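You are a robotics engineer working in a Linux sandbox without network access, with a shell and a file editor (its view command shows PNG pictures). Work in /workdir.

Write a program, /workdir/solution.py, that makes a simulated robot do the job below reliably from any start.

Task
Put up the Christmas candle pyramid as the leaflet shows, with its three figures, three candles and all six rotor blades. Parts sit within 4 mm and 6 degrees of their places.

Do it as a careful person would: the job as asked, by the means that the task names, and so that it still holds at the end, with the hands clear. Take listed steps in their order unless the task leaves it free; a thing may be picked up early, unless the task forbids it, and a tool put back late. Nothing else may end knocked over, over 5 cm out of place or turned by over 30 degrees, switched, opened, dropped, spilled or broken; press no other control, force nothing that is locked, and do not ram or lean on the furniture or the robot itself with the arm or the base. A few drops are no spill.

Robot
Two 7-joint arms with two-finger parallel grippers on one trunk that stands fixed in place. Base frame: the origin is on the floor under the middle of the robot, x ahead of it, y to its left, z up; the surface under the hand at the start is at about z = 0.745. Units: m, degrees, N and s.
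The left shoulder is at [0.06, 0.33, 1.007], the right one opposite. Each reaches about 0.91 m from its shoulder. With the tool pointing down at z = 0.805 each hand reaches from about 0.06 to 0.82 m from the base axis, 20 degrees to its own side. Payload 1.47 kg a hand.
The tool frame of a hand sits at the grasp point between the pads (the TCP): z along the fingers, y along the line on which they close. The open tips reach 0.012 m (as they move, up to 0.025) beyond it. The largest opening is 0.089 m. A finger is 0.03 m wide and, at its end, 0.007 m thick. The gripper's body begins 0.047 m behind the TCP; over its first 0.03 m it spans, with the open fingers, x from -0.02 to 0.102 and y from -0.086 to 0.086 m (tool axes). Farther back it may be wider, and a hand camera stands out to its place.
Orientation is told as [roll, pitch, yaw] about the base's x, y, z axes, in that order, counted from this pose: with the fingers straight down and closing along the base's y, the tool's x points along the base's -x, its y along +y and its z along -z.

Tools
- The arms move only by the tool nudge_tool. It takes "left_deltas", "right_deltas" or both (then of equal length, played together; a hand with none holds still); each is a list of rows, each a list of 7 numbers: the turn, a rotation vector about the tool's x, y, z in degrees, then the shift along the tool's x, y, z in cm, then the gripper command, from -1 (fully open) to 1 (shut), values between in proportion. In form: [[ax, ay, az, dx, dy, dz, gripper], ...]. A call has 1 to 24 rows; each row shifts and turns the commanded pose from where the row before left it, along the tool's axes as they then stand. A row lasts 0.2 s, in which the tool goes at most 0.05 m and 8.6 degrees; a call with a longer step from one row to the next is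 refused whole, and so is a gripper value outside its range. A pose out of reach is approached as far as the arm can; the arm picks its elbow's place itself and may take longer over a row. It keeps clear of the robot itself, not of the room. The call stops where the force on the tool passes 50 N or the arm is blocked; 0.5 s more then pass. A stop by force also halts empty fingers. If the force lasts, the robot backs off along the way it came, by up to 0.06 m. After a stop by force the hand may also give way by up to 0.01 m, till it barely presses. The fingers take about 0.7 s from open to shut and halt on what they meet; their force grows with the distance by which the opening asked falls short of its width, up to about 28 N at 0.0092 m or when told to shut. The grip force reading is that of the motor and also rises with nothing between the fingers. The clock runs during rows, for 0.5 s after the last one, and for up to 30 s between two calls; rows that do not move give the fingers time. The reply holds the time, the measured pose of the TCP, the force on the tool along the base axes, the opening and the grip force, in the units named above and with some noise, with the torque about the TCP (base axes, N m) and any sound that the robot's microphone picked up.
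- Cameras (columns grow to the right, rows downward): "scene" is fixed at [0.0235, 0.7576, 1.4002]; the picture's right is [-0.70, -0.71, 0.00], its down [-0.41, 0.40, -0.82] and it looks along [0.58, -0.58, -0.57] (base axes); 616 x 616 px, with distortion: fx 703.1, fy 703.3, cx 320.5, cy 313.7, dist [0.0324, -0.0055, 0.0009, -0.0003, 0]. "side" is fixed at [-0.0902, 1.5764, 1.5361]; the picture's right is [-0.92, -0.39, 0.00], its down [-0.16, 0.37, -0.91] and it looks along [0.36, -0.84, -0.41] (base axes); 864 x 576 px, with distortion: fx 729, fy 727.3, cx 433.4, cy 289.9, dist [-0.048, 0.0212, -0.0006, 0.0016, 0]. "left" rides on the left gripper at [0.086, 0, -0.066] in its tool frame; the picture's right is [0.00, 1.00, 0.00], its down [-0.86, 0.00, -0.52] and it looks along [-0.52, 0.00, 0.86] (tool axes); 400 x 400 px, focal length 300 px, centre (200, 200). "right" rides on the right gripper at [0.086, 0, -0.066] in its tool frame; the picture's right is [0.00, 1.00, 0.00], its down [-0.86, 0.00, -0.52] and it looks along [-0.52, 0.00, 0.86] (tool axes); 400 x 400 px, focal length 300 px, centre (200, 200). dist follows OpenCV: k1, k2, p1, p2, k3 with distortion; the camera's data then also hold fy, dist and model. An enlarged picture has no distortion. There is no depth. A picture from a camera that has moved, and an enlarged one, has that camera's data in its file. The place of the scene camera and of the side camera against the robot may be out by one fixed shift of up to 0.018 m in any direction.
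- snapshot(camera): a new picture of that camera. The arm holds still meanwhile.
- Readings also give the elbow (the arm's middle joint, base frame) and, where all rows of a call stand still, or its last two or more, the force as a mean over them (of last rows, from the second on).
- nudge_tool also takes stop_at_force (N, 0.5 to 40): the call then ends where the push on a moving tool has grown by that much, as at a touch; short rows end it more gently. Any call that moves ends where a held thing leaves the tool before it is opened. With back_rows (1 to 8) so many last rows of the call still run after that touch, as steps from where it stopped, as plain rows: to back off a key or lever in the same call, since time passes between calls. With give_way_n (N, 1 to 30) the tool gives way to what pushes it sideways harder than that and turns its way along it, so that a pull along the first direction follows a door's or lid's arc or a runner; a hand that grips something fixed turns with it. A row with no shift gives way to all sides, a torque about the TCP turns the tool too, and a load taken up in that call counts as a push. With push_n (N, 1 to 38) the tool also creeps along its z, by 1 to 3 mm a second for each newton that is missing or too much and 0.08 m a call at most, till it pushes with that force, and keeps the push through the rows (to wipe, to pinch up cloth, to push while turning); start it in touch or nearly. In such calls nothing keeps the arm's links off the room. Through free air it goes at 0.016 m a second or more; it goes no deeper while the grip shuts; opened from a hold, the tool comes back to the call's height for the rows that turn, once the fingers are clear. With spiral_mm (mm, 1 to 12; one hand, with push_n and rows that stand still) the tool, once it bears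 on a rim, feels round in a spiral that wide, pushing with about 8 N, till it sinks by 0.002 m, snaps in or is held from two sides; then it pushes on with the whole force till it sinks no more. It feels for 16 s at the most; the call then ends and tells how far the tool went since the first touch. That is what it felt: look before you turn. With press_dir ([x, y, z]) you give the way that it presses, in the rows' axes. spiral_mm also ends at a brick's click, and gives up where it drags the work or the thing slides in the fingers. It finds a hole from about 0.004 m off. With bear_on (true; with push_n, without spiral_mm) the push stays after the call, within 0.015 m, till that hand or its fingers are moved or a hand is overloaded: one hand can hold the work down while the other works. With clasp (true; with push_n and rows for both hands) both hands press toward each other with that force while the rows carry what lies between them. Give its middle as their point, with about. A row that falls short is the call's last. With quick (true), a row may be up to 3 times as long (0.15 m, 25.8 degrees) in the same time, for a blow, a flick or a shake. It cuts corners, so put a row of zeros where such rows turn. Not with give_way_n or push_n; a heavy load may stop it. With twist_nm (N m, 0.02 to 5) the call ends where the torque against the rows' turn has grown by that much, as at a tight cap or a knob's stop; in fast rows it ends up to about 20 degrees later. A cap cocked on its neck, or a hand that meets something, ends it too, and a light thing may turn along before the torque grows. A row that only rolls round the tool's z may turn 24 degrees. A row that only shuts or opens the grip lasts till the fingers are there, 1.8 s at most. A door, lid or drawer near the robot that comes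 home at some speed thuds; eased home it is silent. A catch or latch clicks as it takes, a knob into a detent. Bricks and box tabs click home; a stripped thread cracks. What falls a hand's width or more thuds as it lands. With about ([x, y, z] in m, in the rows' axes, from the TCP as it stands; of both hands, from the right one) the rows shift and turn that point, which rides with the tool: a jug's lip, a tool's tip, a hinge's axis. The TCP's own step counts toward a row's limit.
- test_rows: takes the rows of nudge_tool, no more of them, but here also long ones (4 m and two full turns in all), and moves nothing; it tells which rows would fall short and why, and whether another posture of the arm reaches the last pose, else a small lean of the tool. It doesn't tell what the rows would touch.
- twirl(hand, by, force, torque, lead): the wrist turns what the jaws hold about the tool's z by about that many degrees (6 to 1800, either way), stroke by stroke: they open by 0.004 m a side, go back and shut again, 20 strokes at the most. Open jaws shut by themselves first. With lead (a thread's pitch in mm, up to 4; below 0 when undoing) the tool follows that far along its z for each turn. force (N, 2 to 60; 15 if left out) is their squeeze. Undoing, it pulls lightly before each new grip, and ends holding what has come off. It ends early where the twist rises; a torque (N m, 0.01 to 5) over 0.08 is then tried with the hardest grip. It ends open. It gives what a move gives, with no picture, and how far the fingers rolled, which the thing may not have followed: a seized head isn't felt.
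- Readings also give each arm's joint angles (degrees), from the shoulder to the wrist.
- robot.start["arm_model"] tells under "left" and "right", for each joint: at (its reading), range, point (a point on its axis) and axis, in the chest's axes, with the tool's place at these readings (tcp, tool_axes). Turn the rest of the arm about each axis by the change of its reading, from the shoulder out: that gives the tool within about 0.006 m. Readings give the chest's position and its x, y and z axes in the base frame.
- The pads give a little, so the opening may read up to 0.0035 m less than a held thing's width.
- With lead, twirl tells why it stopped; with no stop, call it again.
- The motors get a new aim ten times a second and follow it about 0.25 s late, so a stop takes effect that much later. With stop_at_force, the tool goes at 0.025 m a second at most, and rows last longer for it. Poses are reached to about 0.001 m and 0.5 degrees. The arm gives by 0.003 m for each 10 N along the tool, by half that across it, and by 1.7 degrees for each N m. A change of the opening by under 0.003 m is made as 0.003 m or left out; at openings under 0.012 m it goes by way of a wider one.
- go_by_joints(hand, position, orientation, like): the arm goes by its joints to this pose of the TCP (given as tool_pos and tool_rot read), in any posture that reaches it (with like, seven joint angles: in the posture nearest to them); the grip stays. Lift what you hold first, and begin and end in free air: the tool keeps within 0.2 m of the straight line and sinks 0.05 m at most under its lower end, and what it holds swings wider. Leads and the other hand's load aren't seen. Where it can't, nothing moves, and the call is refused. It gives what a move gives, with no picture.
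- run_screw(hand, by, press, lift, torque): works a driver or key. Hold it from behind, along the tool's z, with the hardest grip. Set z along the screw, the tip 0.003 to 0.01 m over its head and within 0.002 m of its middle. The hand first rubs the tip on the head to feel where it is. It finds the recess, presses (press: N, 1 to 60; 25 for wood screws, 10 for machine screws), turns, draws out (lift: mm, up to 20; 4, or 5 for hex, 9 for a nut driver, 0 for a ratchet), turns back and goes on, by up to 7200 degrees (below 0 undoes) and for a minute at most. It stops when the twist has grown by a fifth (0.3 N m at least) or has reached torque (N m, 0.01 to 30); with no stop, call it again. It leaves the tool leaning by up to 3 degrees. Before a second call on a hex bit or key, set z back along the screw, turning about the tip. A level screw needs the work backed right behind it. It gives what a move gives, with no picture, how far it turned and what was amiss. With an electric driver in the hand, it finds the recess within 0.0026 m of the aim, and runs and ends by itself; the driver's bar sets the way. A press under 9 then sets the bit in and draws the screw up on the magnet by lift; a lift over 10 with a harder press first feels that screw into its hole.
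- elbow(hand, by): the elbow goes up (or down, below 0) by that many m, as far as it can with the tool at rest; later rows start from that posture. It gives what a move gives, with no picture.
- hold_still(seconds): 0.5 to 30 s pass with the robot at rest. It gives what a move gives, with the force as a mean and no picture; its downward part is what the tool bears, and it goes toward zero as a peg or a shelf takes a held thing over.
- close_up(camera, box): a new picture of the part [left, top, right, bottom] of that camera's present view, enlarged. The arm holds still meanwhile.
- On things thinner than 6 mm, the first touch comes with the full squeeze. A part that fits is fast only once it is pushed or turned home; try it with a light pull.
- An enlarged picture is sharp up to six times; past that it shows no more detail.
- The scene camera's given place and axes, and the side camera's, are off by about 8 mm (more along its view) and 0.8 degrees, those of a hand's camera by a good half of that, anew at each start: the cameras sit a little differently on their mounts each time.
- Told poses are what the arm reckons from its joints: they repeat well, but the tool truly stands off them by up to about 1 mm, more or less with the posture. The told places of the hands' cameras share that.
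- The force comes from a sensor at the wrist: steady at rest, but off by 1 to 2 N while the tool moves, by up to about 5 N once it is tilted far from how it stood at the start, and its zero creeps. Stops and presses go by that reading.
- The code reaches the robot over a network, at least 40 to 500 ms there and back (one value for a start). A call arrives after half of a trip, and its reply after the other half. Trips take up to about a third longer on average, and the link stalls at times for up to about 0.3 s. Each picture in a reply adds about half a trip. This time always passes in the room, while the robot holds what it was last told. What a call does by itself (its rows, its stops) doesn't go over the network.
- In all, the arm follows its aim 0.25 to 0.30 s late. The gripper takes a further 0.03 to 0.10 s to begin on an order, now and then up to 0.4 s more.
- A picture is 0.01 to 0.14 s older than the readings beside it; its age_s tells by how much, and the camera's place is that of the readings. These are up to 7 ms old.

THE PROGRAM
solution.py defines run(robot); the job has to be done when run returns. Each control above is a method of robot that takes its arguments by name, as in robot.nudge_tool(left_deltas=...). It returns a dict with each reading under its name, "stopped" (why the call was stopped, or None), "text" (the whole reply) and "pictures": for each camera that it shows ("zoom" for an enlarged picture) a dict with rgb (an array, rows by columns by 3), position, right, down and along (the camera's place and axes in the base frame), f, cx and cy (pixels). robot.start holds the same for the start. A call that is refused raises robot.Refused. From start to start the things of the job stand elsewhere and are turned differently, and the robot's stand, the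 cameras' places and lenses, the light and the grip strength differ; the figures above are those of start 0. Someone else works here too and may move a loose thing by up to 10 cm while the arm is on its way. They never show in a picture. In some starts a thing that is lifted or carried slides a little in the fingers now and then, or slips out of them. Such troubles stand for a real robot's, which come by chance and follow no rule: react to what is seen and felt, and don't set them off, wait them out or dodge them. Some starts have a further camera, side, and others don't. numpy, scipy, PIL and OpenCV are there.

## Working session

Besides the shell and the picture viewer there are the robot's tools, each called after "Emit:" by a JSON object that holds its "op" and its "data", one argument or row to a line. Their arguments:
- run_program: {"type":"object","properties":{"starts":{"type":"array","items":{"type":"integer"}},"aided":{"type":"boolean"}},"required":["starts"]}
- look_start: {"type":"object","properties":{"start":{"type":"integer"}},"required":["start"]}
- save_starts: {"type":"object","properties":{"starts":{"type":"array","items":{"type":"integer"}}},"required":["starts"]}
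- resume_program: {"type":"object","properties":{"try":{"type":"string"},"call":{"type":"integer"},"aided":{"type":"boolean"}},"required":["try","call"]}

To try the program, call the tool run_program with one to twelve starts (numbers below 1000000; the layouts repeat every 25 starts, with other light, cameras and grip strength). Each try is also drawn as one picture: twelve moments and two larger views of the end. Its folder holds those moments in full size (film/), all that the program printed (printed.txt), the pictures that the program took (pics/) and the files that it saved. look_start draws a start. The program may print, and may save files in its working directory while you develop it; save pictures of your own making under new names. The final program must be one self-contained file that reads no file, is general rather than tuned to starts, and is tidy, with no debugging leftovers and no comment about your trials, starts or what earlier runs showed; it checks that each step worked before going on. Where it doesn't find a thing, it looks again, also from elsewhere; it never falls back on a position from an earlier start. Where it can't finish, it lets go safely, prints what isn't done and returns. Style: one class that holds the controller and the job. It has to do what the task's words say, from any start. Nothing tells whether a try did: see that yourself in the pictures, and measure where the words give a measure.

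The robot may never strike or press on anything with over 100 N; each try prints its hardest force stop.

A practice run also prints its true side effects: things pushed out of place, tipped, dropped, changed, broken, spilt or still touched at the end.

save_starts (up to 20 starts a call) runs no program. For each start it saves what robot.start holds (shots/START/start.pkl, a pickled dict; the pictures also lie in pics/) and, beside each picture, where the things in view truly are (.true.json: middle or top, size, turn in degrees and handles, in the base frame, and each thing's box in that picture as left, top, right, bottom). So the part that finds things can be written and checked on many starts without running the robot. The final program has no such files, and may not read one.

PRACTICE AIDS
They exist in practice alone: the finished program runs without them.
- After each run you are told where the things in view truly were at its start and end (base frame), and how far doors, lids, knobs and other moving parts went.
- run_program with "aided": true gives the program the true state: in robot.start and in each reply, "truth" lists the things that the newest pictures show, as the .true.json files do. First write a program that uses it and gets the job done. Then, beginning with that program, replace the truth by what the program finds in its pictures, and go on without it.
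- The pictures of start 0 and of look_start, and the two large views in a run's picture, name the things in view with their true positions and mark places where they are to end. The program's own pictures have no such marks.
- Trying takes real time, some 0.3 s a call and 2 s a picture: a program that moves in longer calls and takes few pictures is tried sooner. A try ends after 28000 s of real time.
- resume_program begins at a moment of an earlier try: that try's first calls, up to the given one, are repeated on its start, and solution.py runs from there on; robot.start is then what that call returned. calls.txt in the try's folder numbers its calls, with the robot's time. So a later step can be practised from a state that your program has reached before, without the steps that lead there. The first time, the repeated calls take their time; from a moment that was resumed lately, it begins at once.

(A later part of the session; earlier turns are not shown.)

View /workdir/tmp/a.png

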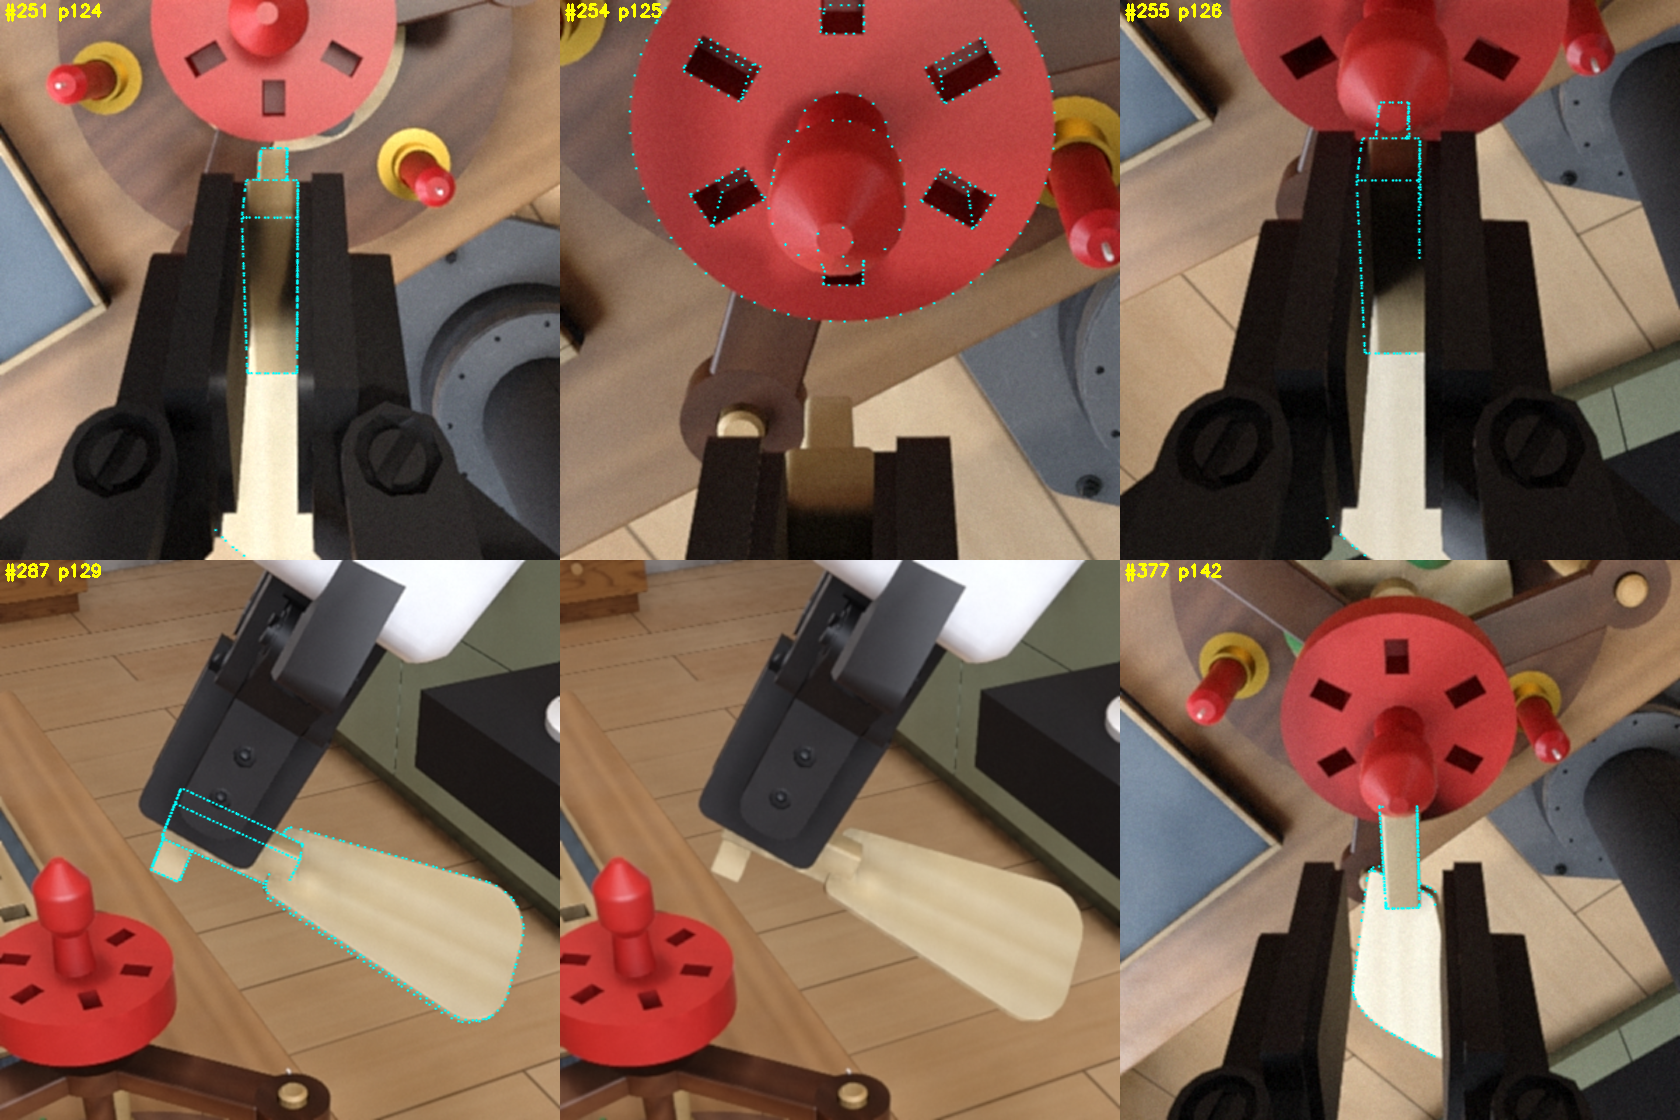

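```bash
cd /workdir; wc -l src/*.py; cat src/e_job.py | sed -n 1,420p
```

```text
   321 src/a_geo.py
    58 src/b_parts.py
   166 src/c_arm.py
   300 src/d_find.py
    99 src/d_grip.py
  1074 src/e_job.py
  2018 total


# ---------------------------------------------------------------- the controller and the job

class Setback(Exception):
    """A step failed in a way that a fresh look and another try may mend."""


class PyramidBuilder:
    def __init__(self, robot):
        self.robot = robot
        self.state = robot.start
        self.arms = {hand: arm_chain(robot.start, hand) for hand in HANDS}
        self.aim = {hand: self.tool(hand) for hand in HANDS}
        self.opening = dict.fromkeys(HANDS, WIDEST)
        self.held = dict.fromkeys(HANDS)
        self.parked = dict.fromkeys(HANDS, False)
        self.mount_error = dict.fromkeys(HANDS, np.eye(4))
        self.wood = {}
        self.things = []
        self.clues = []
        self.phantoms = []
        self.busy_with = None
        self.vain_searches = 0
        self.final_checks = 0
        self.finished = False
        self.luck = np.random.default_rng(0)
        scene = robot.start["pictures"]["scene"]
        eye, sight = np.array(scene["position"]), np.array(scene["along"])
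        self.bench = turn("z", heading(eye + sight * (TABLE - eye[2]) / sight[2])) @ shift(0.65, 0, TABLE)

    # ------------------------------------------------------------ readings

    def tool(self, hand):
        pose = shift(*self.state[hand + "_tool_pos"])
        pose[:3, :3] = Rotation.from_euler("xyz", self.state[hand + "_tool_rot"], degrees=True).as_matrix()
        return pose @ TOOL_DOWN

    def joints(self, hand):
        return np.radians(self.state[hand + "_joint angles"])

    def gap(self, hand):
        return self.state[hand + "_finger_gap"]

    def force(self, hand):
        return np.array(self.state[hand + "_ft_force"])

    def load_pose(self, hand):
        return self.tool(hand) @ self.held[hand].in_hand

    # ------------------------------------------------------------ what is where

    def all_of(self, *kinds):
        return [thing for thing in self.things if thing.kind in kinds]

    def obstacles(self, *but):
        return [thing for thing in self.things if all(thing is not other for other in (*self.held.values(), *but))]

    def surroundings(self, *but):
        return [(thing.shape, thing.pose) for thing in self.obstacles(*but)]

    def floor(self, spots):
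        """The height of the table, or of a tray's floor, at each of the spots."""
        probes = dots(np.c_[spots[:, :2], np.full(len(spots), TABLE + 3 * MM)])[:, None]
        return TABLE + 6 * MM * (clearance(probes, self.all_of("frame tray", "blade tray"), table=False) < 0)

    def children(self, parent):
        return [thing for thing in self.things if thing.parent is parent]

    def family(self, thing):
        return [thing] + [member for child in self.children(thing) for member in self.family(child)]

    def relocate(self, thing, pose):
        """Notes a thing's new pose; what is mounted on it goes along."""
        change = pose @ inverse(thing.pose)
        for member in self.family(thing):
            member.pose = change @ member.pose

    def lose(self, thing):
        """Drops a thing from the stock, keeping its last place as a clue for the search."""
        self.clues.append(apply(thing.pose, thing.shape.middle))
        family = self.family(thing)
        self.things = [other for other in self.things if all(other is not member for member in family)]

    def missing(self):
        return [kind for kind, count in KIT.items() if len(self.all_of(kind)) < count]

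    def to_do(self, kind):
        return KIT[kind] - sum(thing.parent is not None for thing in self.all_of(kind))

    def due(self):
        """The kinds of the first step of the leaflet that is not done."""
        return next((kinds for kinds in ORDER if any(map(self.to_do, kinds))), ())

    def free_seats(self, kind):
        """What takes a part of this kind, and the open places on it."""
        holder = self.all_of(SEATS[kind].holder)[0]
        taken = [child.seat for child in self.children(holder)]
        return holder, [seat for seat in SEATS[kind].places if not any(np.allclose(seat, other) for other in taken)]

    def seat_under(self, thing):
        """The open place that a thing stands in, all the way or not, and the thing's pose from there; or None."""
        holders = self.all_of(SEATS[thing.kind].holder) if thing.kind in SEATS else []
        if holders and (holders[0].parent or holders[0].kind == "plinth"):
            slack = 2.5 if thing.kind in ("hub", "blade") else 1
            for seat in self.free_seats(thing.kind)[1]:
                off = inverse(holders[0].pose @ seat) @ thing.pose
                askew = np.degrees(norm(twist(off, spins(thing.kind))).min()) if thing.kind in KEYED else tilt(off)
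                if norm(off[:2, 3]) < 3 * MM * slack and askew < 6 * slack and abs(off[2, 3]) < SEATS[thing.kind].depth:
                    return Record(holder=holders[0], seat=seat, off=off)
        return None

    def note_if_seated(self, thing, slack=0.0):
        """Counts a thing as done if it is home in an open place, or was pressed there as far as it goes."""
        place = self.seat_under(thing)
        if place and place.off[2, 3] < (3.2 + 2 * thing.presses) * MM + slack:
            thing.parent, thing.seat = place.holder, place.seat
            if thing.kind not in ("hub", "blade"):
                thing.pose = place.holder.pose @ place.seat @ turn("z", heading(place.off[:2, 0]))
        return thing.parent is not None

    # ------------------------------------------------------------ moving

    def nudge(self, hand, rows, **options):
        grip = float(np.clip(1 - 2 * self.opening[hand] / WIDEST, -1, 1))
        self.state = self.robot.nudge_tool(**{hand + "_deltas": [[*map(float, row), grip] for row in rows]}, **options)

    def check_load(self, hand):
        load = self.held[hand]
        if load and self.gap(hand) < 0.5 * load.width:
            load.pose, self.held[hand] = self.load_pose(hand), None
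            self.lose(load)
            raise Setback(f"the {load.kind} slipped out of the fingers")

    def set_jaws(self, hand, opening):
        self.opening[hand] = opening
        self.nudge(hand, np.zeros((1, 6)))

    def glide(self, hand, goal, step=10 * MM, touch=None):
        """Moves the tool along a straight line; False if something stopped it."""
        start, self.parked[hand] = self.aim[hand], False
        way, spin = (inverse(start) @ goal)[:3, 3], twist(start, goal)
        count = int(max(norm(way) / step, np.degrees(norm(spin)) / 4)) + 1
        rows = [np.r_[np.degrees(spin), 100 * Rotation.from_rotvec(-spin * i / count).apply(way)] / count
                for i in range(count)]
        for first in range(0, count, 24):
            self.nudge(hand, rows[first:first + 24], **({"stop_at_force": touch} if touch else {}))
            if self.state["stopped"]:
                break
        share = (inverse(start) @ self.tool(hand))[:3, 3] @ way / max(way @ way, 1e-9) if self.state["stopped"] else 1
        self.aim[hand] = start @ screw(np.r_[way * share, spin * np.clip(share, 0, 1)])
        if norm((self.aim[hand] - self.tool(hand))[:3, 3]) > 4 * MM:
            self.aim[hand] = self.tool(hand)
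        self.check_load(hand)
        return not self.state["stopped"]

    def slide(self, hand, way, step=10 * MM, touch=None):
        return self.glide(hand, shift(*way) @ self.aim[hand], step, touch)

    def swing(self, hand, joints):
        """Goes to a near posture; along short lines where the robot declines to go by its joints."""
        poses, self.parked[hand] = forward(self.arms[hand], np.linspace(self.joints(hand), joints, 5)[1:])[0], False
        angles = Rotation.from_matrix((poses[-1] @ TOOL_DOWN)[:3, :3]).as_euler("xyz", degrees=True)
        try:
            self.state = self.robot.go_by_joints(hand=hand, position=poses[-1, :3, 3].tolist(),
                                                 orientation=angles.tolist(), like=np.degrees(joints).tolist())
            self.aim[hand] = self.tool(hand) if self.state["stopped"] else poses[-1]
            self.check_load(hand)
        except self.robot.Refused:
            all(self.glide(hand, pose, 20 * MM) for pose in poses)
        if self.state["stopped"]:
            raise Setback(f"the {hand} arm was stopped on its way")

    def arm_balls(self, hand, joints):
        """Balls round an arm, its fingers and what it holds, for rows of joint angles."""
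        balls, load = whole_hand(self.gap(hand)), self.held[hand]
        if load:
            balls = np.vstack([balls, dots(apply(load.in_hand, thinned(load.shape.skin, 5 * MM)))])
        return np.hstack([carried(forward(self.arms[hand], joints)[0], balls), link_balls(self.arms[hand], joints)])

    def room(self, hand, joints):
        """How far the arm stays from everything else, for rows of joint angles."""
        other = HANDS[hand == "left"]
        mine = self.arm_balls(hand, joints)
        theirs = self.arm_balls(other, self.joints(other)[None])[0]
        big, theirs = mine[:, mine[0, :, 3] > 15 * MM], theirs[theirs[:, 3] > 15 * MM]
        apart = norm(big[:, :, None, :3] - theirs[:, :3]) - big[:, :, None, 3] - theirs[:, 3]
        return np.minimum(clearance(mine, self.obstacles()), apart.min((1, 2)) - 0.04)

    def is_free(self, hand, path, margin):
        """Whether a run of postures keeps the margin, or gains on it from ends that have less."""
        room, tools = self.room(hand, path), forward(self.arms[hand], path)[0][:, :3, 3]
        return np.all(room >= np.min([np.full(len(path), margin), room[0] - 2 * MM + 0.1 * norm(tools - tools[0]),
                                      room[-1] - 2 * MM + 0.1 * norm(tools - tools[-1])], 0))

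    def raised(self, hand, joints, height):
        """A posture like this one with the tool at least that high, drawn in if need be."""
        pose = forward(self.arms[hand], joints[None])[0][0]
        rise = height - pose[2, 3]
        if rise < 5 * MM:
            return joints
        inward = polar(1, heading(self.arms[hand].points[0] - pose[:3, 3]))
        poses = [shift(*(rise * UP + back * inward)) @ pose for back in (0, 0.03, 0.08, -0.05)]
        found, strain = solve(self.arms[hand], np.array(poses), joints)
        return found[np.argmax(np.isfinite(strain))] if np.isfinite(strain).any() else joints

    def route(self, hand, goal, margin):
        """The lowest way by the joints to the goal posture that keeps the margin, as a list of postures, or None."""
        start = self.joints(hand)
        floor = forward(self.arms[hand], np.array([start, goal]))[0][:, 2, 3].min()
        for rise in (0, 0.03, 0.06, 0.09, 0.13, 0.18, 0.24, 0.32):
            stops = [start, self.raised(hand, start, floor + rise), self.raised(hand, goal, floor + rise), goal]
            stops = [start] + [b for a, b in zip(stops, stops[1:]) if np.abs(b - a).max() > 1e-6]
            path = np.vstack([start] + [np.linspace(a, b, 3 + int(np.abs(b - a).max() / 0.02))
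                                        for a, b in zip(stops, stops[1:])])
            if self.is_free(hand, path, margin):
                return stops
        return None

    def travel(self, hand, goal, margin=0.025):
        """Goes to a posture in short hops; False, without moving, if no way is free."""
        stops = self.route(hand, goal, margin)
        if stops is None:
            return False
        for a, b in zip(stops, stops[1:]):
            hops = int(np.max(np.abs(b - a) / np.radians([30, 30, 30, 40, 50, 40, 60]))) + 1
            for joints in np.linspace(a, b, hops + 1)[1:]:
                self.swing(hand, joints)
        return True

    def go_to(self, hand, poses):
        """Goes to the first of the poses that is free and not awkward; False if none can be reached."""
        joints, strain = solve(self.arms[hand], np.array(poses))
        joints = joints[np.argsort(np.arange(len(poses)) + 20 * np.maximum(strain - 2, 0))[:np.isfinite(strain).sum()]]
        free = joints[self.room(hand, joints) > 0.015] if len(joints) else []
        return any(self.travel(hand, goal) for goal in free[:4])

    def reach(self, hand, pose):
        """Goes to a pose: straight if it is near and the line is free, else by the joints; False if no way is free."""
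        tool = self.tool(hand)
        step = np.r_[(inverse(tool) @ pose)[:3, 3], twist(tool, pose)]
        if norm(step[:3]) < 0.15 and norm(step[3:]) < 0.55:
            line = [tool @ screw(step * share) for share in np.linspace(0, 1, 5 + int(norm(step[:3]) / (6 * MM)))]
            path, strain = solve(self.arms[hand], np.array(line), self.joints(hand))
            if np.isfinite(strain).all() and self.is_free(hand, path, 6 * MM):
                if not self.glide(hand, pose, 15 * MM):
                    raise Setback(f"the {hand} arm was stopped on its way")
                return True
        joints, strain = solve(self.arms[hand], pose)
        return np.isfinite(strain[0]) and any(self.travel(hand, joints[0], margin) for margin in (0.025, 0.013, 0.007))

    def move(self, hand, pose):
        if not self.reach(hand, pose):
            raise Setback(f"the {hand} arm found no free way")

    def park(self, hand):
        shoulder = self.arms[hand].points[0]
        outward = np.sign(shoulder[1])
        self.parked[hand] = self.parked[hand] or self.go_to(hand, [
            shift(*(shoulder + polar(0.38, outward * side) + 0.1 * UP)) @ leaning(outward * side, 15)
            for side in (25, 40, 10)])

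    def clear_for(self, hand):
        self.park(HANDS[hand == "left"])

    # ------------------------------------------------------------ looking

    def camera(self, hand, tool):
        return Record(pose=tool @ inverse(self.mount_error[hand]) @ CAMERA, f=300, centre=200)

    def picture(self, hand, points=None, margin=12):
        """A view from a hand's camera, enlarged on the given points if there are any."""
        tool = self.tool(hand)
        if points is None:
            shot = self.robot.snapshot(camera=hand)["pictures"][hand]
        else:
            pixels = np.clip(project(self.camera(hand, tool), points), 0, 400)
            size = int(np.clip(np.ptp(pixels, axis=0).max() + 2 * margin, 68, 400))
            left, top = np.clip((pixels.min(0) + pixels.max(0) - size) / 2, 0, 400 - size).astype(int).tolist()
            shot = self.robot.close_up(camera=hand, box=[left, top, left + size, top + size])["pictures"]["zoom"]
        told = shift(*shot["position"])
        told[:3, :3] = Rotation.from_matrix(np.transpose([shot["right"], shot["down"], shot["along"]])).as_matrix()
        view = make_view(np.asarray(shot["rgb"]), tool @ inverse(self.mount_error[hand]) @ inverse(tool) @ told,
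                         shot["f"], np.array([shot["cx"], shot["cy"]]) - 0.5, tool, self.gap(hand))
        view.side = hand
        if self.held[hand]:
            view.load = [(self.held[hand].shape, self.load_pose(hand))]
        return view

    def calibrate(self, hand):
        """Finds how the camera really sits on its mount, from pictures of the hand's own fingers."""
        self.mount_error[hand], sights = np.eye(4), []
        for opening in (WIDEST, 0.03):
            self.set_jaws(hand, opening)
            self.nudge(hand, np.zeros((2, 6)))
            for pose in finger_poses(self.gap(hand)):
                corners = MM * np.array(list(product((-19, 19), (-40, 3), (-2, 14))))
                view = self.picture(hand, apply(self.tool(hand) @ pose, corners))
                view.pose, view.hand = inverse(view.tool) @ view.pose, []
                sights.append((view, FINGER, pose))
        return mount_error(sights)

    def viewpoints(self, hand, target, distance, slant, side):
        """Tool poses from which the camera shows the target clear of the fingers, the handiest first."""
        natural = heading(target - self.arms[hand].points[0])
        sight = apply(CAMERA, distance * unit(np.array([0, -0.2, 1])))
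        return [shift(*target) @ leaning(natural + side + more_side, 32 + slant + more_slant) @ shift(*-sight)
                for more_slant, more_side in sorted(product((0, -10, 10, -20, 20, -30), (0, 25, -25, 50, -50)),
                                                    key=lambda change: 2 * abs(change[0]) + abs(change[1]))]

    def survey(self, shots):
        """Wide views, each of a (target, distance, slant, side), taken by the hand that is handiest."""
        first, second = sorted(HANDS, key=self.parked.get)
        turns = [(hand, np.inf) for hand in HANDS if self.held[hand]] or [(first, 0.1), (second, np.inf), (first, np.inf)]
        views, left_over = [], dict(enumerate(shots))
        for hand, across in turns:
            mine = [i for i, shot in left_over.items() if -shot[0][1] * np.sign(self.arms[hand].points[0, 1]) < across]
            if mine and not self.held[hand]:
                self.clear_for(hand)
                self.set_jaws(hand, 0.006)
            while mine:
                nearest = mine.pop(np.argmin([norm(shots[i][0] - self.tool(hand)[:3, 3]) for i in mine]))
                if self.go_to(hand, self.viewpoints(hand, *shots[nearest])):
                    views.append(self.picture(hand))
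                    del left_over[nearest]
        return views

    def prepare(self, views, *but):
        """Readies views for a search, with the known things taken out of them."""
        for view in views:
            if view.side not in self.wood:
                self.wood[view.side] = table_tint([other for other in views if other.side == view.side])
            study(view, self.wood[view.side])
            for thing in self.obstacles(*but):
                explain(view, thing)
        return views

    def enter(self, thing, views):
        """Adds a find to the stock, unless it is one too many or clashes with a known thing."""
        if thing.kind in self.missing() and overlap(thing.shape, thing.pose, self.obstacles()) < 0.45:
            self.things.append(thing)
            self.note_if_seated(thing)
            for view in views:
                explain(view, thing)

    def confirm(self, guess):
        """The thing as two close views show it, or None if it is not there."""
        middle = apply(guess.pose, guess.shape.middle)
        views = self.prepare(self.survey([(middle, 0.16 + guess.shape.radius, 20, side) for side in (35, -35)]))
        if not views:
            return None
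        found = [appraise(guess.kind, guess.pose, views, self.obstacles()),
                 *detect(guess.kind, views, region(middle, 0.04, lowest(guess.shape, guess.pose) + 0.03),
                         self.obstacles(), 1, self.luck)]
        best = max(found, key=lambda thing: thing.merit)
        return best if best.merit > 0.85 * SURE[guess.kind] else None

    def recognise(self, kinds, views, where):
        """Adds the missing things of these kinds that the views show; doubtful ones get a closer look."""
        for doubts, kind in product((0, 0, 3), kinds):
            count = KIT[kind] - len(self.all_of(kind))
            known = self.obstacles() + [phantom for phantom in self.phantoms if phantom.kind == kind]
            for guess in detect(kind, views, where, known, count, self.luck) if count and views else ():
                if guess.merit > SURE[kind]:
                    self.enter(guess, views)
                elif (doubts and guess.merit > 0.3 * SURE[kind] and kind in self.missing()
                      and overlap(guess.shape, guess.pose, self.obstacles()) < 0.45):
                    doubts -= 1
                    thing = self.confirm(guess)
                    if thing:
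                        self.enter(thing, views)
                    else:
                        self.phantoms.append(guess)

    def take_stock(self):
        """Looks over the whole bench for whatever is not accounted for."""
        jitter = self.luck.uniform(-0.06, 0.06, 2) * bool(self.things)
        spots = [apply(self.bench, np.r_[jitter + spot, 0])
                 for spot in product((-0.15, 0.12), (-0.44, -0.25, -0.06, 0.13, 0.32))]
        views = self.prepare(self.survey([(spot, 0.42, 0, 0) for spot in spots]))
        self.recognise(FIXTURES, views, region(self.bench[:3, 3], 0.65))
        shots = [(apply(holder.pose, np.array([0.08, 0, 0.04])), 0.3, 30, side)
                 for holder in self.all_of("frame tray") for side in (30, -30)]
        shots += [(apply(holder.pose, np.array([x, y, 0.02])), 0.3, 20, side) for holder in self.all_of("blade tray")
                  for x, y, side in ((-0.13, 0.1, -50), (-0.13, -0.1, 50), (0.1, 0, 0))]
        views += self.prepare(self.survey(shots))
        for thing in in_racks(self.missing(), views, self.obstacles()):
            self.enter(thing, views)
        self.recognise(KIT, views, region(self.bench[:3, 3], 0.65))

    def search_round(self, spot):
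        """Looks for what is missing round a spot: on the table first, then on whatever stands there."""
        spot = np.r_[spot[:2], TABLE + 0.01]
        views = self.survey([(spot, 0.38, 15, side) for side in (45, 0, -45)])
        for holder in self.all_of("frame tray", "blade tray"):
            if self.shows(views, holder, 250) and self.locate(holder, views, (3, 3, 1, 0.2, 0.2, 1.5)) < 0.7 * SEEN:
                self.lose(holder)
        self.prepare(views)
        self.recognise(FIXTURES, views, region(spot, 0.35))
        for thing in in_racks(self.missing(), views, self.obstacles()):
            self.enter(thing, views)
        self.recognise(KIT, views, region(spot, 0.25))
        tops = [apply(thing.pose, thing.shape.skin)[:, 2].max() - TABLE for thing in self.all_of(*SEATS)
                if norm((thing.pose[:3, 3] - spot)[:2]) < 0.2]
        self.recognise(KIT, views, region(spot, 0.2, max(tops + [0.035]), fallen=True))

    def search(self):
        """Looks for what is missing: round the last clue if there is one, else everywhere."""
        if self.clues:
            self.search_round(self.clues.pop())
        else:
            self.take_stock()
            for plinth in self.all_of("plinth") if self.missing() and self.vain_searches else ():
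                self.search_round(plinth.pose[:3, 3] + self.luck.uniform(-0.05, 0.05, 3))
            self.vain_searches += bool(self.missing())
            self.phantoms = self.phantoms if self.vain_searches % 2 else []
        if not self.missing():
            self.clues, self.phantoms, self.vain_searches = [], [], 0

    def find_plinth(self):
```

```bash
cd /workdir; sed -n 420,760p src/e_job.py
```

```text
    def find_plinth(self):
        """Looks where the plinth stands now; what is on it has gone along."""
        plinth = self.all_of("plinth")[0]
        family, middle = self.family(plinth), plinth.pose[:3, 3]
        views = self.prepare(self.survey([(middle, 0.42, 15, side) for side in (35, -35)]), *family)
        found = detect("plinth", views, region(middle, 0.15), self.obstacles(*family), 1, self.luck) if views else []
        if found and found[0].merit > 0.5 * SURE["plinth"]:
            poses = found[0].pose @ np.array(around(0, 0, 3))
            self.relocate(plinth, poses[np.argmin(norm(twist(plinth.pose, poses)))])

    def outlook(self, hand, base, points, seen, unlike, pitches=(0,)):
        """A tool pose near base that shows the points well, and from another side than the pose unlike does."""
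        middle, across = points.mean(0), unit(base[:3, 1] * [1, 1, 0])
        changes = np.array(list(product((-0.035, 0, 0.035), (-0.045, -0.022, 0, 0.022, 0.045), (0, 0.03), pitches)))
        poses = np.array([shift(*(middle + a * np.cross(across, UP) + b * across + c * UP))
                          @ screw(np.r_[0, 0, 0, np.radians(pitch) * across]) @ shift(*-middle) @ base
                          for a, b, c, pitch in changes])
        joints, strain = solve(self.arms[hand], poses)
        good = np.flatnonzero(np.isfinite(strain))
        good = good[self.room(hand, joints[good]) > 8 * MM] if len(good) else good
        if not len(good):
            raise Setback("there is no place to look from")
        mine = [(FINGER, pose) for pose in finger_poses(self.gap(hand))]
        mine += [(load.shape, load.in_hand) for load in [self.held[hand]] if load]
        others = [other for other in self.surroundings(*seen) if other[0].radius < 0.1]
        other_sight, worth = unit(self.camera(hand, unlike).pose[:3, 3] - middle), []
        for pose, change in zip(poses[good], changes[good]):
            camera = self.camera(hand, pose)
            sight = unit(camera.pose[:3, 3] - middle)
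            shown = np.all(np.abs(project(camera, points) - [200, 175]) < [185, 160], 1)
            shown &= ~hidden(points, camera.pose[:3, 3], others + [(shape, pose @ place) for shape, place in mine])
            worth.append(shown.mean() + min(angle_between(sight, other_sight), 18) / 30 + min(sight[2], 0.7)
                         - 4 * norm(change[:3]) - 0.004 * abs(change[3]))
        return poses[good[np.argmax(worth)]]

    def shows(self, views, thing, least):
        """Whether the views should show at least that many points of a thing's edges."""
        others = self.surroundings(thing)
        return sum(len(visible_edges(view, thing.shape, thing.pose, others, 200)[0]) for view in views) >= least

    def misfit(self, thing, pose):
        """How far above its seat, or above the table or tray under it, a pose would leave a thing."""
        if thing.parent:
            return pose[2, 3] - thing.seat[2, 3] - thing.parent.pose[2, 3] + self.misfit(thing.parent, thing.parent.pose)
        points = apply(pose, thing.shape.skin)
        foot = points[np.argmin(points[:, 2])]
        return foot[2] - self.floor(foot[None])[0]

    def locate(self, thing, views, spread, members=(), guesses=None):
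        """Fits a thing, with these of its parts, to the views; tells the share of its edges that they confirm."""
        sights = [(view, member.shape, inverse(thing.pose) @ member.pose) for member in (thing, *members) for view in views]
        others = self.surroundings(*(self.family(thing) if guesses else [thing]))
        pose, support = max((fit(sights, guess, spread, others=others) for guess in guesses or [thing.pose]),
                            key=lambda result: result[1] - norm(twist(thing.pose, result[0])) / 50)
        # Pictures are least sure of depth: a thing that seems to hover or sink a little is set on what bears it.
        off = self.misfit(thing, pose)
        if 0.8 * MM < abs(off) < 3.2 * MM and not (thing.kind == "blade" and tilt(pose) < 15):
            level = fit(sights, shift(0, 0, np.sign(off) * 0.5 * MM - off) @ pose, (2, 2, 0.02, *spread[3:]), others=others)
            pose, support = level if level[1] > 0.8 * support else (pose, support)
        if support > SEEN:
            self.relocate(thing, pose)
        return support

    def rotor_at_rest(self, hub):
        """How the hub should sit: with its shaft, it leans toward the side that has more blades."""
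        weight = sum((child.seat[:3, 0] for child in self.children(hub)), np.zeros(3))
        weight /= max(norm(weight), 1)
        foot = (self.all_of("plinth")[0].pose @ hub.parent.parent.seat @ hub.parent.seat @ hub.seat)[:3, 3]
        return shift(*foot) @ turn("z", heading(hub.pose[:3, 0])) @ screw(np.r_[3 * MM * weight, 0.1 * np.cross(UP, weight)])

    def locate_holder(self, holder, views):
        """Finds what takes the parts in wide views; the turntable and the hub may have spun, and the hub tipped."""
        members = [child for child in self.children(holder) if child.kind in (*FIGURES, "blade")]
        poses = [holder.pose] + ([self.rotor_at_rest(holder)] if holder.kind == "hub" else [])
        for reach in (60, 180) if holder.kind in ("turntable", "hub") else (0,):
            guesses = [spun(self.all_of("plinth")[0].pose[:3, 3], angle) @ pose
                       for pose, angle in product(poses, range(-reach, reach + 1, 20))]
            if self.locate(holder, views, PLAY[holder.kind], members, guesses) > SEEN:
                return True
        return False

    def check_grip(self, view):
        """Refines how the held part sits in the fingers; False if it seems to have slid."""
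        load, view.load = self.held[view.side], []
        sights, pivot = [(view, load.shape, np.eye(4))], view.tool @ PADS
        pose, support = fit(sights, view.tool @ load.gripped, (0.5, 0.4, 0.5, 1.5, 1, 1.5), pivot)
        _, elsewhere = fit(sights, view.tool @ load.gripped, (5, 0.5, 5, 2, 12, 2), pivot)
        load.in_hand, view.load = inverse(view.tool) @ pose, [(load.shape, pose)]
        return support > max(SEEN, elsewhere - 0.1)

    def side_views(self, hand, points):
        """A view across this hand's fingers from the other hand's camera, set right by the fingers in it; or none."""
        other, tool, target = HANDS[hand == "left"], self.tool(hand), points.mean(0)
        screens = hand_bodies(tool, self.gap(hand))
        small = [item for item in self.surroundings() if item[0].radius < 0.1]

        def drawback(pose):
            eye = self.camera(other, pose).pose[:3, 3]
            across = min(abs(unit(eye - target) @ tool[:3, 1]), 0.7)
            return hidden(points, eye, screens + small).mean() + 2 * norm(eye - target) - 2.5 * across

        self.set_jaws(other, 0.006)
        poses = [pose for distance, side in product((0.3, 0.38), (-35, 35))
                 for pose in self.viewpoints(other, target, distance, 25, side)]
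        if not self.go_to(other, sorted(poses, key=drawback)):
            return []
        view = self.picture(other, np.vstack([points, apply(screens[0][1], FINGER_POINTS)]))
        self.park(other)
        view.hand, view.load = view.hand + screens, [(self.held[hand].shape, self.load_pose(hand))]
        error, support = fit([(view, *finger) for finger in screens[:2]], np.eye(4), (2, 2, 2, 0.1, 0.1, 0.1))
        view.pose = inverse(error) @ view.pose
        return [view] if support > 0.7 * SEEN else []

    def measure_grip(self, views):
        """Finds anew how the held part sits in the fingers, from the hand's own view and any others that agree."""
        load, tool = self.held[views[0].side], views[0].tool
        for view in views:
            view.load = []
        sights, pivot = [(view, load.shape, np.eye(4)) for view in views], tool @ PADS
        guesses = [pivot @ turn("y", angle) @ inverse(PADS) @ load.gripped for angle in (0, -14, 14, -30, 30)]
        results = []
        for some, bonus in ((sights[:1], 0), (sights, 0.15))[:len(sights)]:
            pose, _ = max((fit(some, guess, (5, 0.5, 5, 2, 7, 2), pivot) for guess in guesses),
                          key=lambda result: result[1] - norm(twist(guesses[0], result[0])) / 4)
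            pose, _ = fit(some, pose, (1.5, 0.5, 1.5, 2, 3, 2), pivot)
            results.append((pose, fit(sights[:1], pose, (0.5, 0.4, 0.5, 1, 1, 1), pivot)[1] + bonus))
        pose, support = max(results, key=lambda result: result[1])
        if support > SEEN:
            load.gripped = load.in_hand = inverse(tool) @ pose
        for view in views:
            view.load = [(load.shape, tool @ load.in_hand)]

    # ------------------------------------------------------------ planning

    def hand_costs(self, hand, thing, tools, width, rise):
        """The cost of having the hand at each tool pose, and of its way in and up; infinite where it can't be."""
        obstacles, arm = self.obstacles(thing), self.arms[hand]
        joints, costs = solve(arm, tools)
        gaps = clearance(link_balls(arm, joints), obstacles) - 8 * MM
        for poses, far in ((tools, False), (tools @ shift(0, 0, -0.02), False), (tools @ BACK_OFF, True),
                           (shift(0, 0, rise / 2) @ tools, False), (shift(0, 0, rise) @ tools, True)):
            live = np.isfinite(costs) & (gaps > MM)
            if live.any():
                gaps[live] = np.minimum(gaps[live], clearance(carried(poses[live], whole_hand(width + 2 * SLACK)),
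                                                              obstacles, 12 * MM))
                if far:
                    costs[live] = np.maximum(costs[live], solve(arm, poses[live], joints[live])[1])
        return costs + squeeze(gaps)

    def chart(self, thing, pose, rise):
        """The tool poses for a thing at a pose, by grip and spin, with a first guess of their cost for each hand."""
        grips, obstacles = GRIPS[thing.kind], self.obstacles(thing)
        tools = levelled(thing.kind, pose) @ spins(thing.kind) @ np.array([grip.pose for grip in grips])[:, None]
        sketches = {width: hand_sketch(width + 2 * SLACK) for width in {grip.width for grip in grips}}
        sketches = np.array([sketches[grip.width] for grip in grips])
        gaps = np.where(tools[..., 2, 2] < -0.2, 1.0, 0.0)
        for part in np.split(sketches, [12], 1):
            live = np.nonzero(gaps > MM)
            gaps[live] = np.minimum(gaps[live], clearance(carried(tools[live], part[live[0]]), obstacles, 12 * MM))
        costs, live = np.array([squeeze(gaps)] * 2), gaps > MM
        if live.any():
            _, some, index = np.unique(np.round(tools[live][:, :3, :2].reshape(-1, 6), 2), True, True, axis=0)
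            for hand, mine in zip(HANDS, costs):
                mine[live] += solve(self.arms[hand], tools[live][some])[1][index.ravel()] + 0.15 * self.parked[hand]
        # After failures, chance leads to other ways of doing it.
        whims = 0.5 * min(thing.failures, 3) * (self.luck.random((2, 1, len(tools[0]))) + self.luck.random((len(grips), 1)))
        return Record(pose=pose, rise=rise, tools=tools, costs=costs + whims + 0.15, whims=whims,
                      checked=np.zeros((2, len(grips)), bool))

    def seat_costs(self, kind):
        """The holder, its open places and their cost: far ones go first, and the rotor stays in balance."""
        holder, seats = self.free_seats(kind)
        places = np.array([(holder.pose @ seat)[:3, 3] for seat in seats])
        if kind == "blade":
            weight = sum(child.seat[:3, 0] for child in self.children(holder))
            return holder, seats, np.array([0.6 * norm(weight + seat[:3, 0]) for seat in seats])
        return holder, seats, (kind in FIGURES) * 15 * (norm(places[:, :2]).max() - norm(places[:, :2]))

    def stopovers(self, thing, attitude):
        """Free places between and on the trays where a thing can be laid down in this attitude."""
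        trays, others = self.all_of("frame tray", "blade tray"), self.obstacles(thing)
        first, second = (apply(holder.pose, np.linspace([-0.1, 0, 0], [0.1, 0, 0], 9)) for holder in trays)
        spots = np.vstack([first + share * (second - first) for share in np.linspace(-0.15, 1.15, 33)])
        spots[:, 2] = self.floor(spots)
        disc = np.array([polar((thing.shape.radius + 5 * MM) * np.sqrt(i / 150), 137.5 * i) for i in range(151)])
        spots = spots[clearance(np.array([dots(spot + disc + 3 * MM * UP) for spot in spots]), others, table=False) > 2 * MM]
        room = clearance(dots(spots + 0.05 * UP)[:, None], self.obstacles(thing, *trays), 0.15, table=False)
        chosen = []
        for spot in spots[np.argsort(-room)]:
            if len(chosen) < 4 and all(norm(spot - other) > 0.1 for other in chosen):
                chosen.append(spot)
        resting = shift(*-attitude[:3, :3] @ thing.shape.middle - attitude[:3, 3]) @ attitude
        resting[2, 3] -= lowest(thing.shape, resting) + TABLE
        return [shift(*spot) @ turn("z", angle) @ resting for spot, angle in product(chosen, range(0, 360, 45))]

    def examine(self, thing, chart, side, grip):
        """Replaces the first guess of a chart's costs, for one hand and one grip, by the real ones."""
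        hand, live = HANDS[side], np.isfinite(chart.costs[side, grip])
        costs = self.hand_costs(hand, thing, chart.tools[grip, live], GRIPS[thing.kind][grip].width, chart.rise)
        chart.costs[side, grip, live] = costs + chart.whims[side, grip, live] + 0.15 * self.parked[hand]
        chart.checked[side, grip] = True

    def cheapest_way(self, thing, start, stops=(), limit=np.inf):
        """The best grip from the start to an open seat, or to a stop from which another grip gets there; or None."""
        holder, seats, extras = self.seat_costs(thing.kind)
        ends = [self.chart(thing, holder.pose @ seat, SEATS[thing.kind].free + 0.02) for seat in seats]
        grips, charts, first_stop = GRIPS[thing.kind], [start, *ends, *stops], len(ends) + 1
        own = np.array([grip.cost for grip in grips])
        exact = np.where([grip.exact for grip in grips], own, np.inf)
        best = np.array([chart.costs.min(-1) for chart in charts])
        for _ in range(500):
            finishes = best[1:first_stop] + extras[:, None, None] + exact
            onward = best[first_stop:] + finishes.min(0)
            totals = best[0] + np.vstack([best[:1] + np.inf, finishes,
                                          best[first_stop:] + own + onward.min((1, 2), keepdims=True) + 1.5])
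            if totals.min() >= limit:
                break
            target, side, grip = np.unravel_index(np.argmin(totals), totals.shape)
            needs = [(0, side, grip), (target, side, grip)]
            if target >= first_stop:
                second = np.unravel_index(np.argmin(onward[target - first_stop]), best[0].shape)
                needs += [(target, *second), (1 + np.argmin(finishes[:, second[0], second[1]]), *second)]
            unchecked = next((need for need in needs if not charts[need[0]].checked[need[1:]]), None)
            if unchecked is None:
                tool = start.tools[grip, np.argmin(start.costs[side, grip])]
                return Record(cost=totals.min(), hand=HANDS[side], thing=thing, width=grips[grip].width,
                              grip=inverse(thing.pose) @ tool, stop=charts[target].pose if target >= first_stop else None)
            self.examine(thing, charts[unchecked[0]], *unchecked[1:])
            best[unchecked] = charts[unchecked[0]].costs[unchecked[1:]].min()
        return None

    def plan(self, thing):
        """How to take a thing so that it gets to its place, by way of a stop-over if need be; or None."""
        start = self.chart(thing, thing.pose, LIFT)
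        plan = self.cheapest_way(thing, start)
        if (not plan or plan.cost > 7 + 5 * thing.moves) and np.isfinite(start.costs).any():
            poses = self.stopovers(thing, LYING.get(thing.kind, np.eye(4)))
            plan = self.cheapest_way(thing, start, [self.chart(thing, pose, LIFT) for pose in poses]) or plan
        return plan

    def best_spin(self, hub, blade):
        """The turn of the rotor that brings an open slot best within reach for a blade."""
        rest, start = hub.pose, self.chart(blade, blade.pose, LIFT)
        best, least = 0, np.inf
        for angle in sorted(range(-150, 181, 30), key=abs):
            effort = 1.2 * bool(angle) + abs(angle) / 100
            self.relocate(hub, spun(rest[:3, 3], angle) @ rest)
            plan = least > effort + 2 and self.cheapest_way(blade, start, limit=least - effort)
            if plan:
                best, least = angle, plan.cost + effort
        self.relocate(hub, rest)
        return best

    def plan_spin(self, hub, angle):
        """How to take the hub by its knob so that the hand can turn it by this angle; or None."""
        rest, change, grips = hub.pose, spun(hub.pose[:3, 3], angle), GRIPS["hub"]
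        chart, plans = self.chart(hub, rest, 0), []
        for hand, guesses in zip(HANDS, chart.costs + np.array([grip.cost for grip in grips])[:, None]):
            order = np.argsort(guesses, None)[:min(300, np.isfinite(guesses).sum())]
            if not len(order):
                continue
            tools, arm = chart.tools.reshape(-1, 4, 4)[order], self.arms[hand]
            costs = guesses.ravel()[order] + self.hand_costs(hand, hub, tools, grips[0].width, 0)
            costs += solve(arm, change @ tools, solve(arm, tools)[0])[1]
            self.relocate(hub, change @ rest)
            costs += self.hand_costs(hand, hub, change @ tools, grips[0].width, 0)
            self.relocate(hub, rest)
            plans += [Record(cost=cost, hand=hand, thing=hub, width=grips[0].width, grip=inverse(rest) @ tool)
                      for cost, tool in zip(costs, tools) if np.isfinite(cost)]
        return min(plans, key=lambda plan: plan.cost, default=None)

    def best_hold(self, hand, poses, extras, rise):
        """The tool pose for the handiest of these poses of the held part, or None."""
        load, tool = self.held[hand], self.tool(hand)
        tools = np.array([pose @ spins(load.kind) @ inverse(load.in_hand) for pose in poses])
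        costs = self.hand_costs(hand, load, tools.reshape(-1, 4, 4), load.width, rise).reshape(len(poses), -1)
        costs += np.array(extras)[:, None] + 0.1 * np.array([norm(twist(tool, row)) for row in tools])
        best = np.unravel_index(np.argmin(costs), costs.shape)
        return tools[best] if np.isfinite(costs[best]) else None

    def is_covered(self, thing):
        """Whether another loose thing lies on it."""
        points = apply(thing.pose, thinned(thing.shape.skin, 3 * MM))
        loose = [other for other in self.obstacles(thing) if other.kind in SEATS and not other.parent]
        return clearance(dots(np.vstack([points + rise * MM * UP for rise in (5, 12, 20)])), loose, table=False) < -0.5 * MM

    # ------------------------------------------------------------ taking and placing

    def inspect(self, plan):
        """Finds a thing's exact pose from two views on the way to the planned grip; False if it is not there."""
        hand, thing, before = plan.hand, plan.thing, plan.thing.pose
        base, points = before @ plan.grip @ BACK_OFF, apply(before, thinned(thing.shape.skin, thing.shape.radius / 3))
        self.clear_for(hand)
        self.set_jaws(hand, plan.width + 2 * SLACK)
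        self.move(hand, self.outlook(hand, shift(0, 0, 0.03) @ base, points, [thing], base, (0, -20, 20)))
        views = [self.picture(hand)]
        if self.locate(thing, views, (2.5, 2.5, 2, 4, 4, 4)) < SEEN:
            return False
        self.move(hand, self.outlook(hand, base, points, [thing], self.tool(hand)))
        views.append(self.picture(hand, apply(thing.pose, thing.shape.skin)))
        return self.locate(thing, views, (2, 2, 2, 3, 3, 3)) > SEEN and norm((thing.pose - before)[:3, 3]) < 0.03

    def grasp(self, plan):
        """Closes the fingers on a thing as planned; tells the force that the hand read while it was empty."""
        hand, thing = plan.hand, plan.thing
        goal = thing.pose @ plan.grip
        if clearance(carried(goal, whole_hand(plan.width + 2 * SLACK)), self.obstacles(thing)) < -0.5 * MM:
            raise Setback(f"the {thing.kind} lies otherwise than it seemed")
        self.move(hand, goal @ shift(0, 0, -0.035))
        near, idle = self.glide(hand, goal @ shift(0, 0, -0.01), 5 * MM, touch=5), self.force(hand)
        if near:
            self.glide(hand, goal, 2 * MM, touch=4)
        if norm((self.tool(hand) - goal)[:3, 3]) > 2.5 * MM:
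            self.glide(hand, goal @ BACK_OFF)
            raise Setback(f"the fingers met something on their way to the {thing.kind}")
        self.set_jaws(hand, 0)
        if not -4.5 * MM < self.gap(hand) - plan.width < 2.5 * MM:
            self.let_go(hand, max(plan.width, self.gap(hand)))
            raise Setback(f"the fingers did not close on the {thing.kind}")
        return idle

    def let_go(self, hand, width):
        self.set_jaws(hand, width + 2 * SLACK)
        self.glide(hand, self.aim[hand] @ BACK_OFF, 5 * MM, touch=5)

    def spin(self, plan, angle):
        """Turns the rotor by the hub's knob."""
        hand, hub = plan.hand, plan.thing
        if not self.inspect(plan):
            raise Setback("the hub can't be made out")
        self.grasp(plan)
        start, in_hand = self.aim[hand], inverse(self.tool(hand)) @ hub.pose
        for part in np.linspace(0, angle, 1 + abs(angle) // 15)[1:]:
            if not self.glide(hand, spun(hub.pose[:3, 3], part) @ start, touch=8):
                break
        self.relocate(hub, self.tool(hand) @ in_hand)
        self.let_go(hand, plan.width)

    def press_home(self, plan):
        """Pushes a gripped thing that is stuck part way down into its place."""
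        hand, thing, place = plan.hand, plan.thing, self.seat_under(plan.thing)
```

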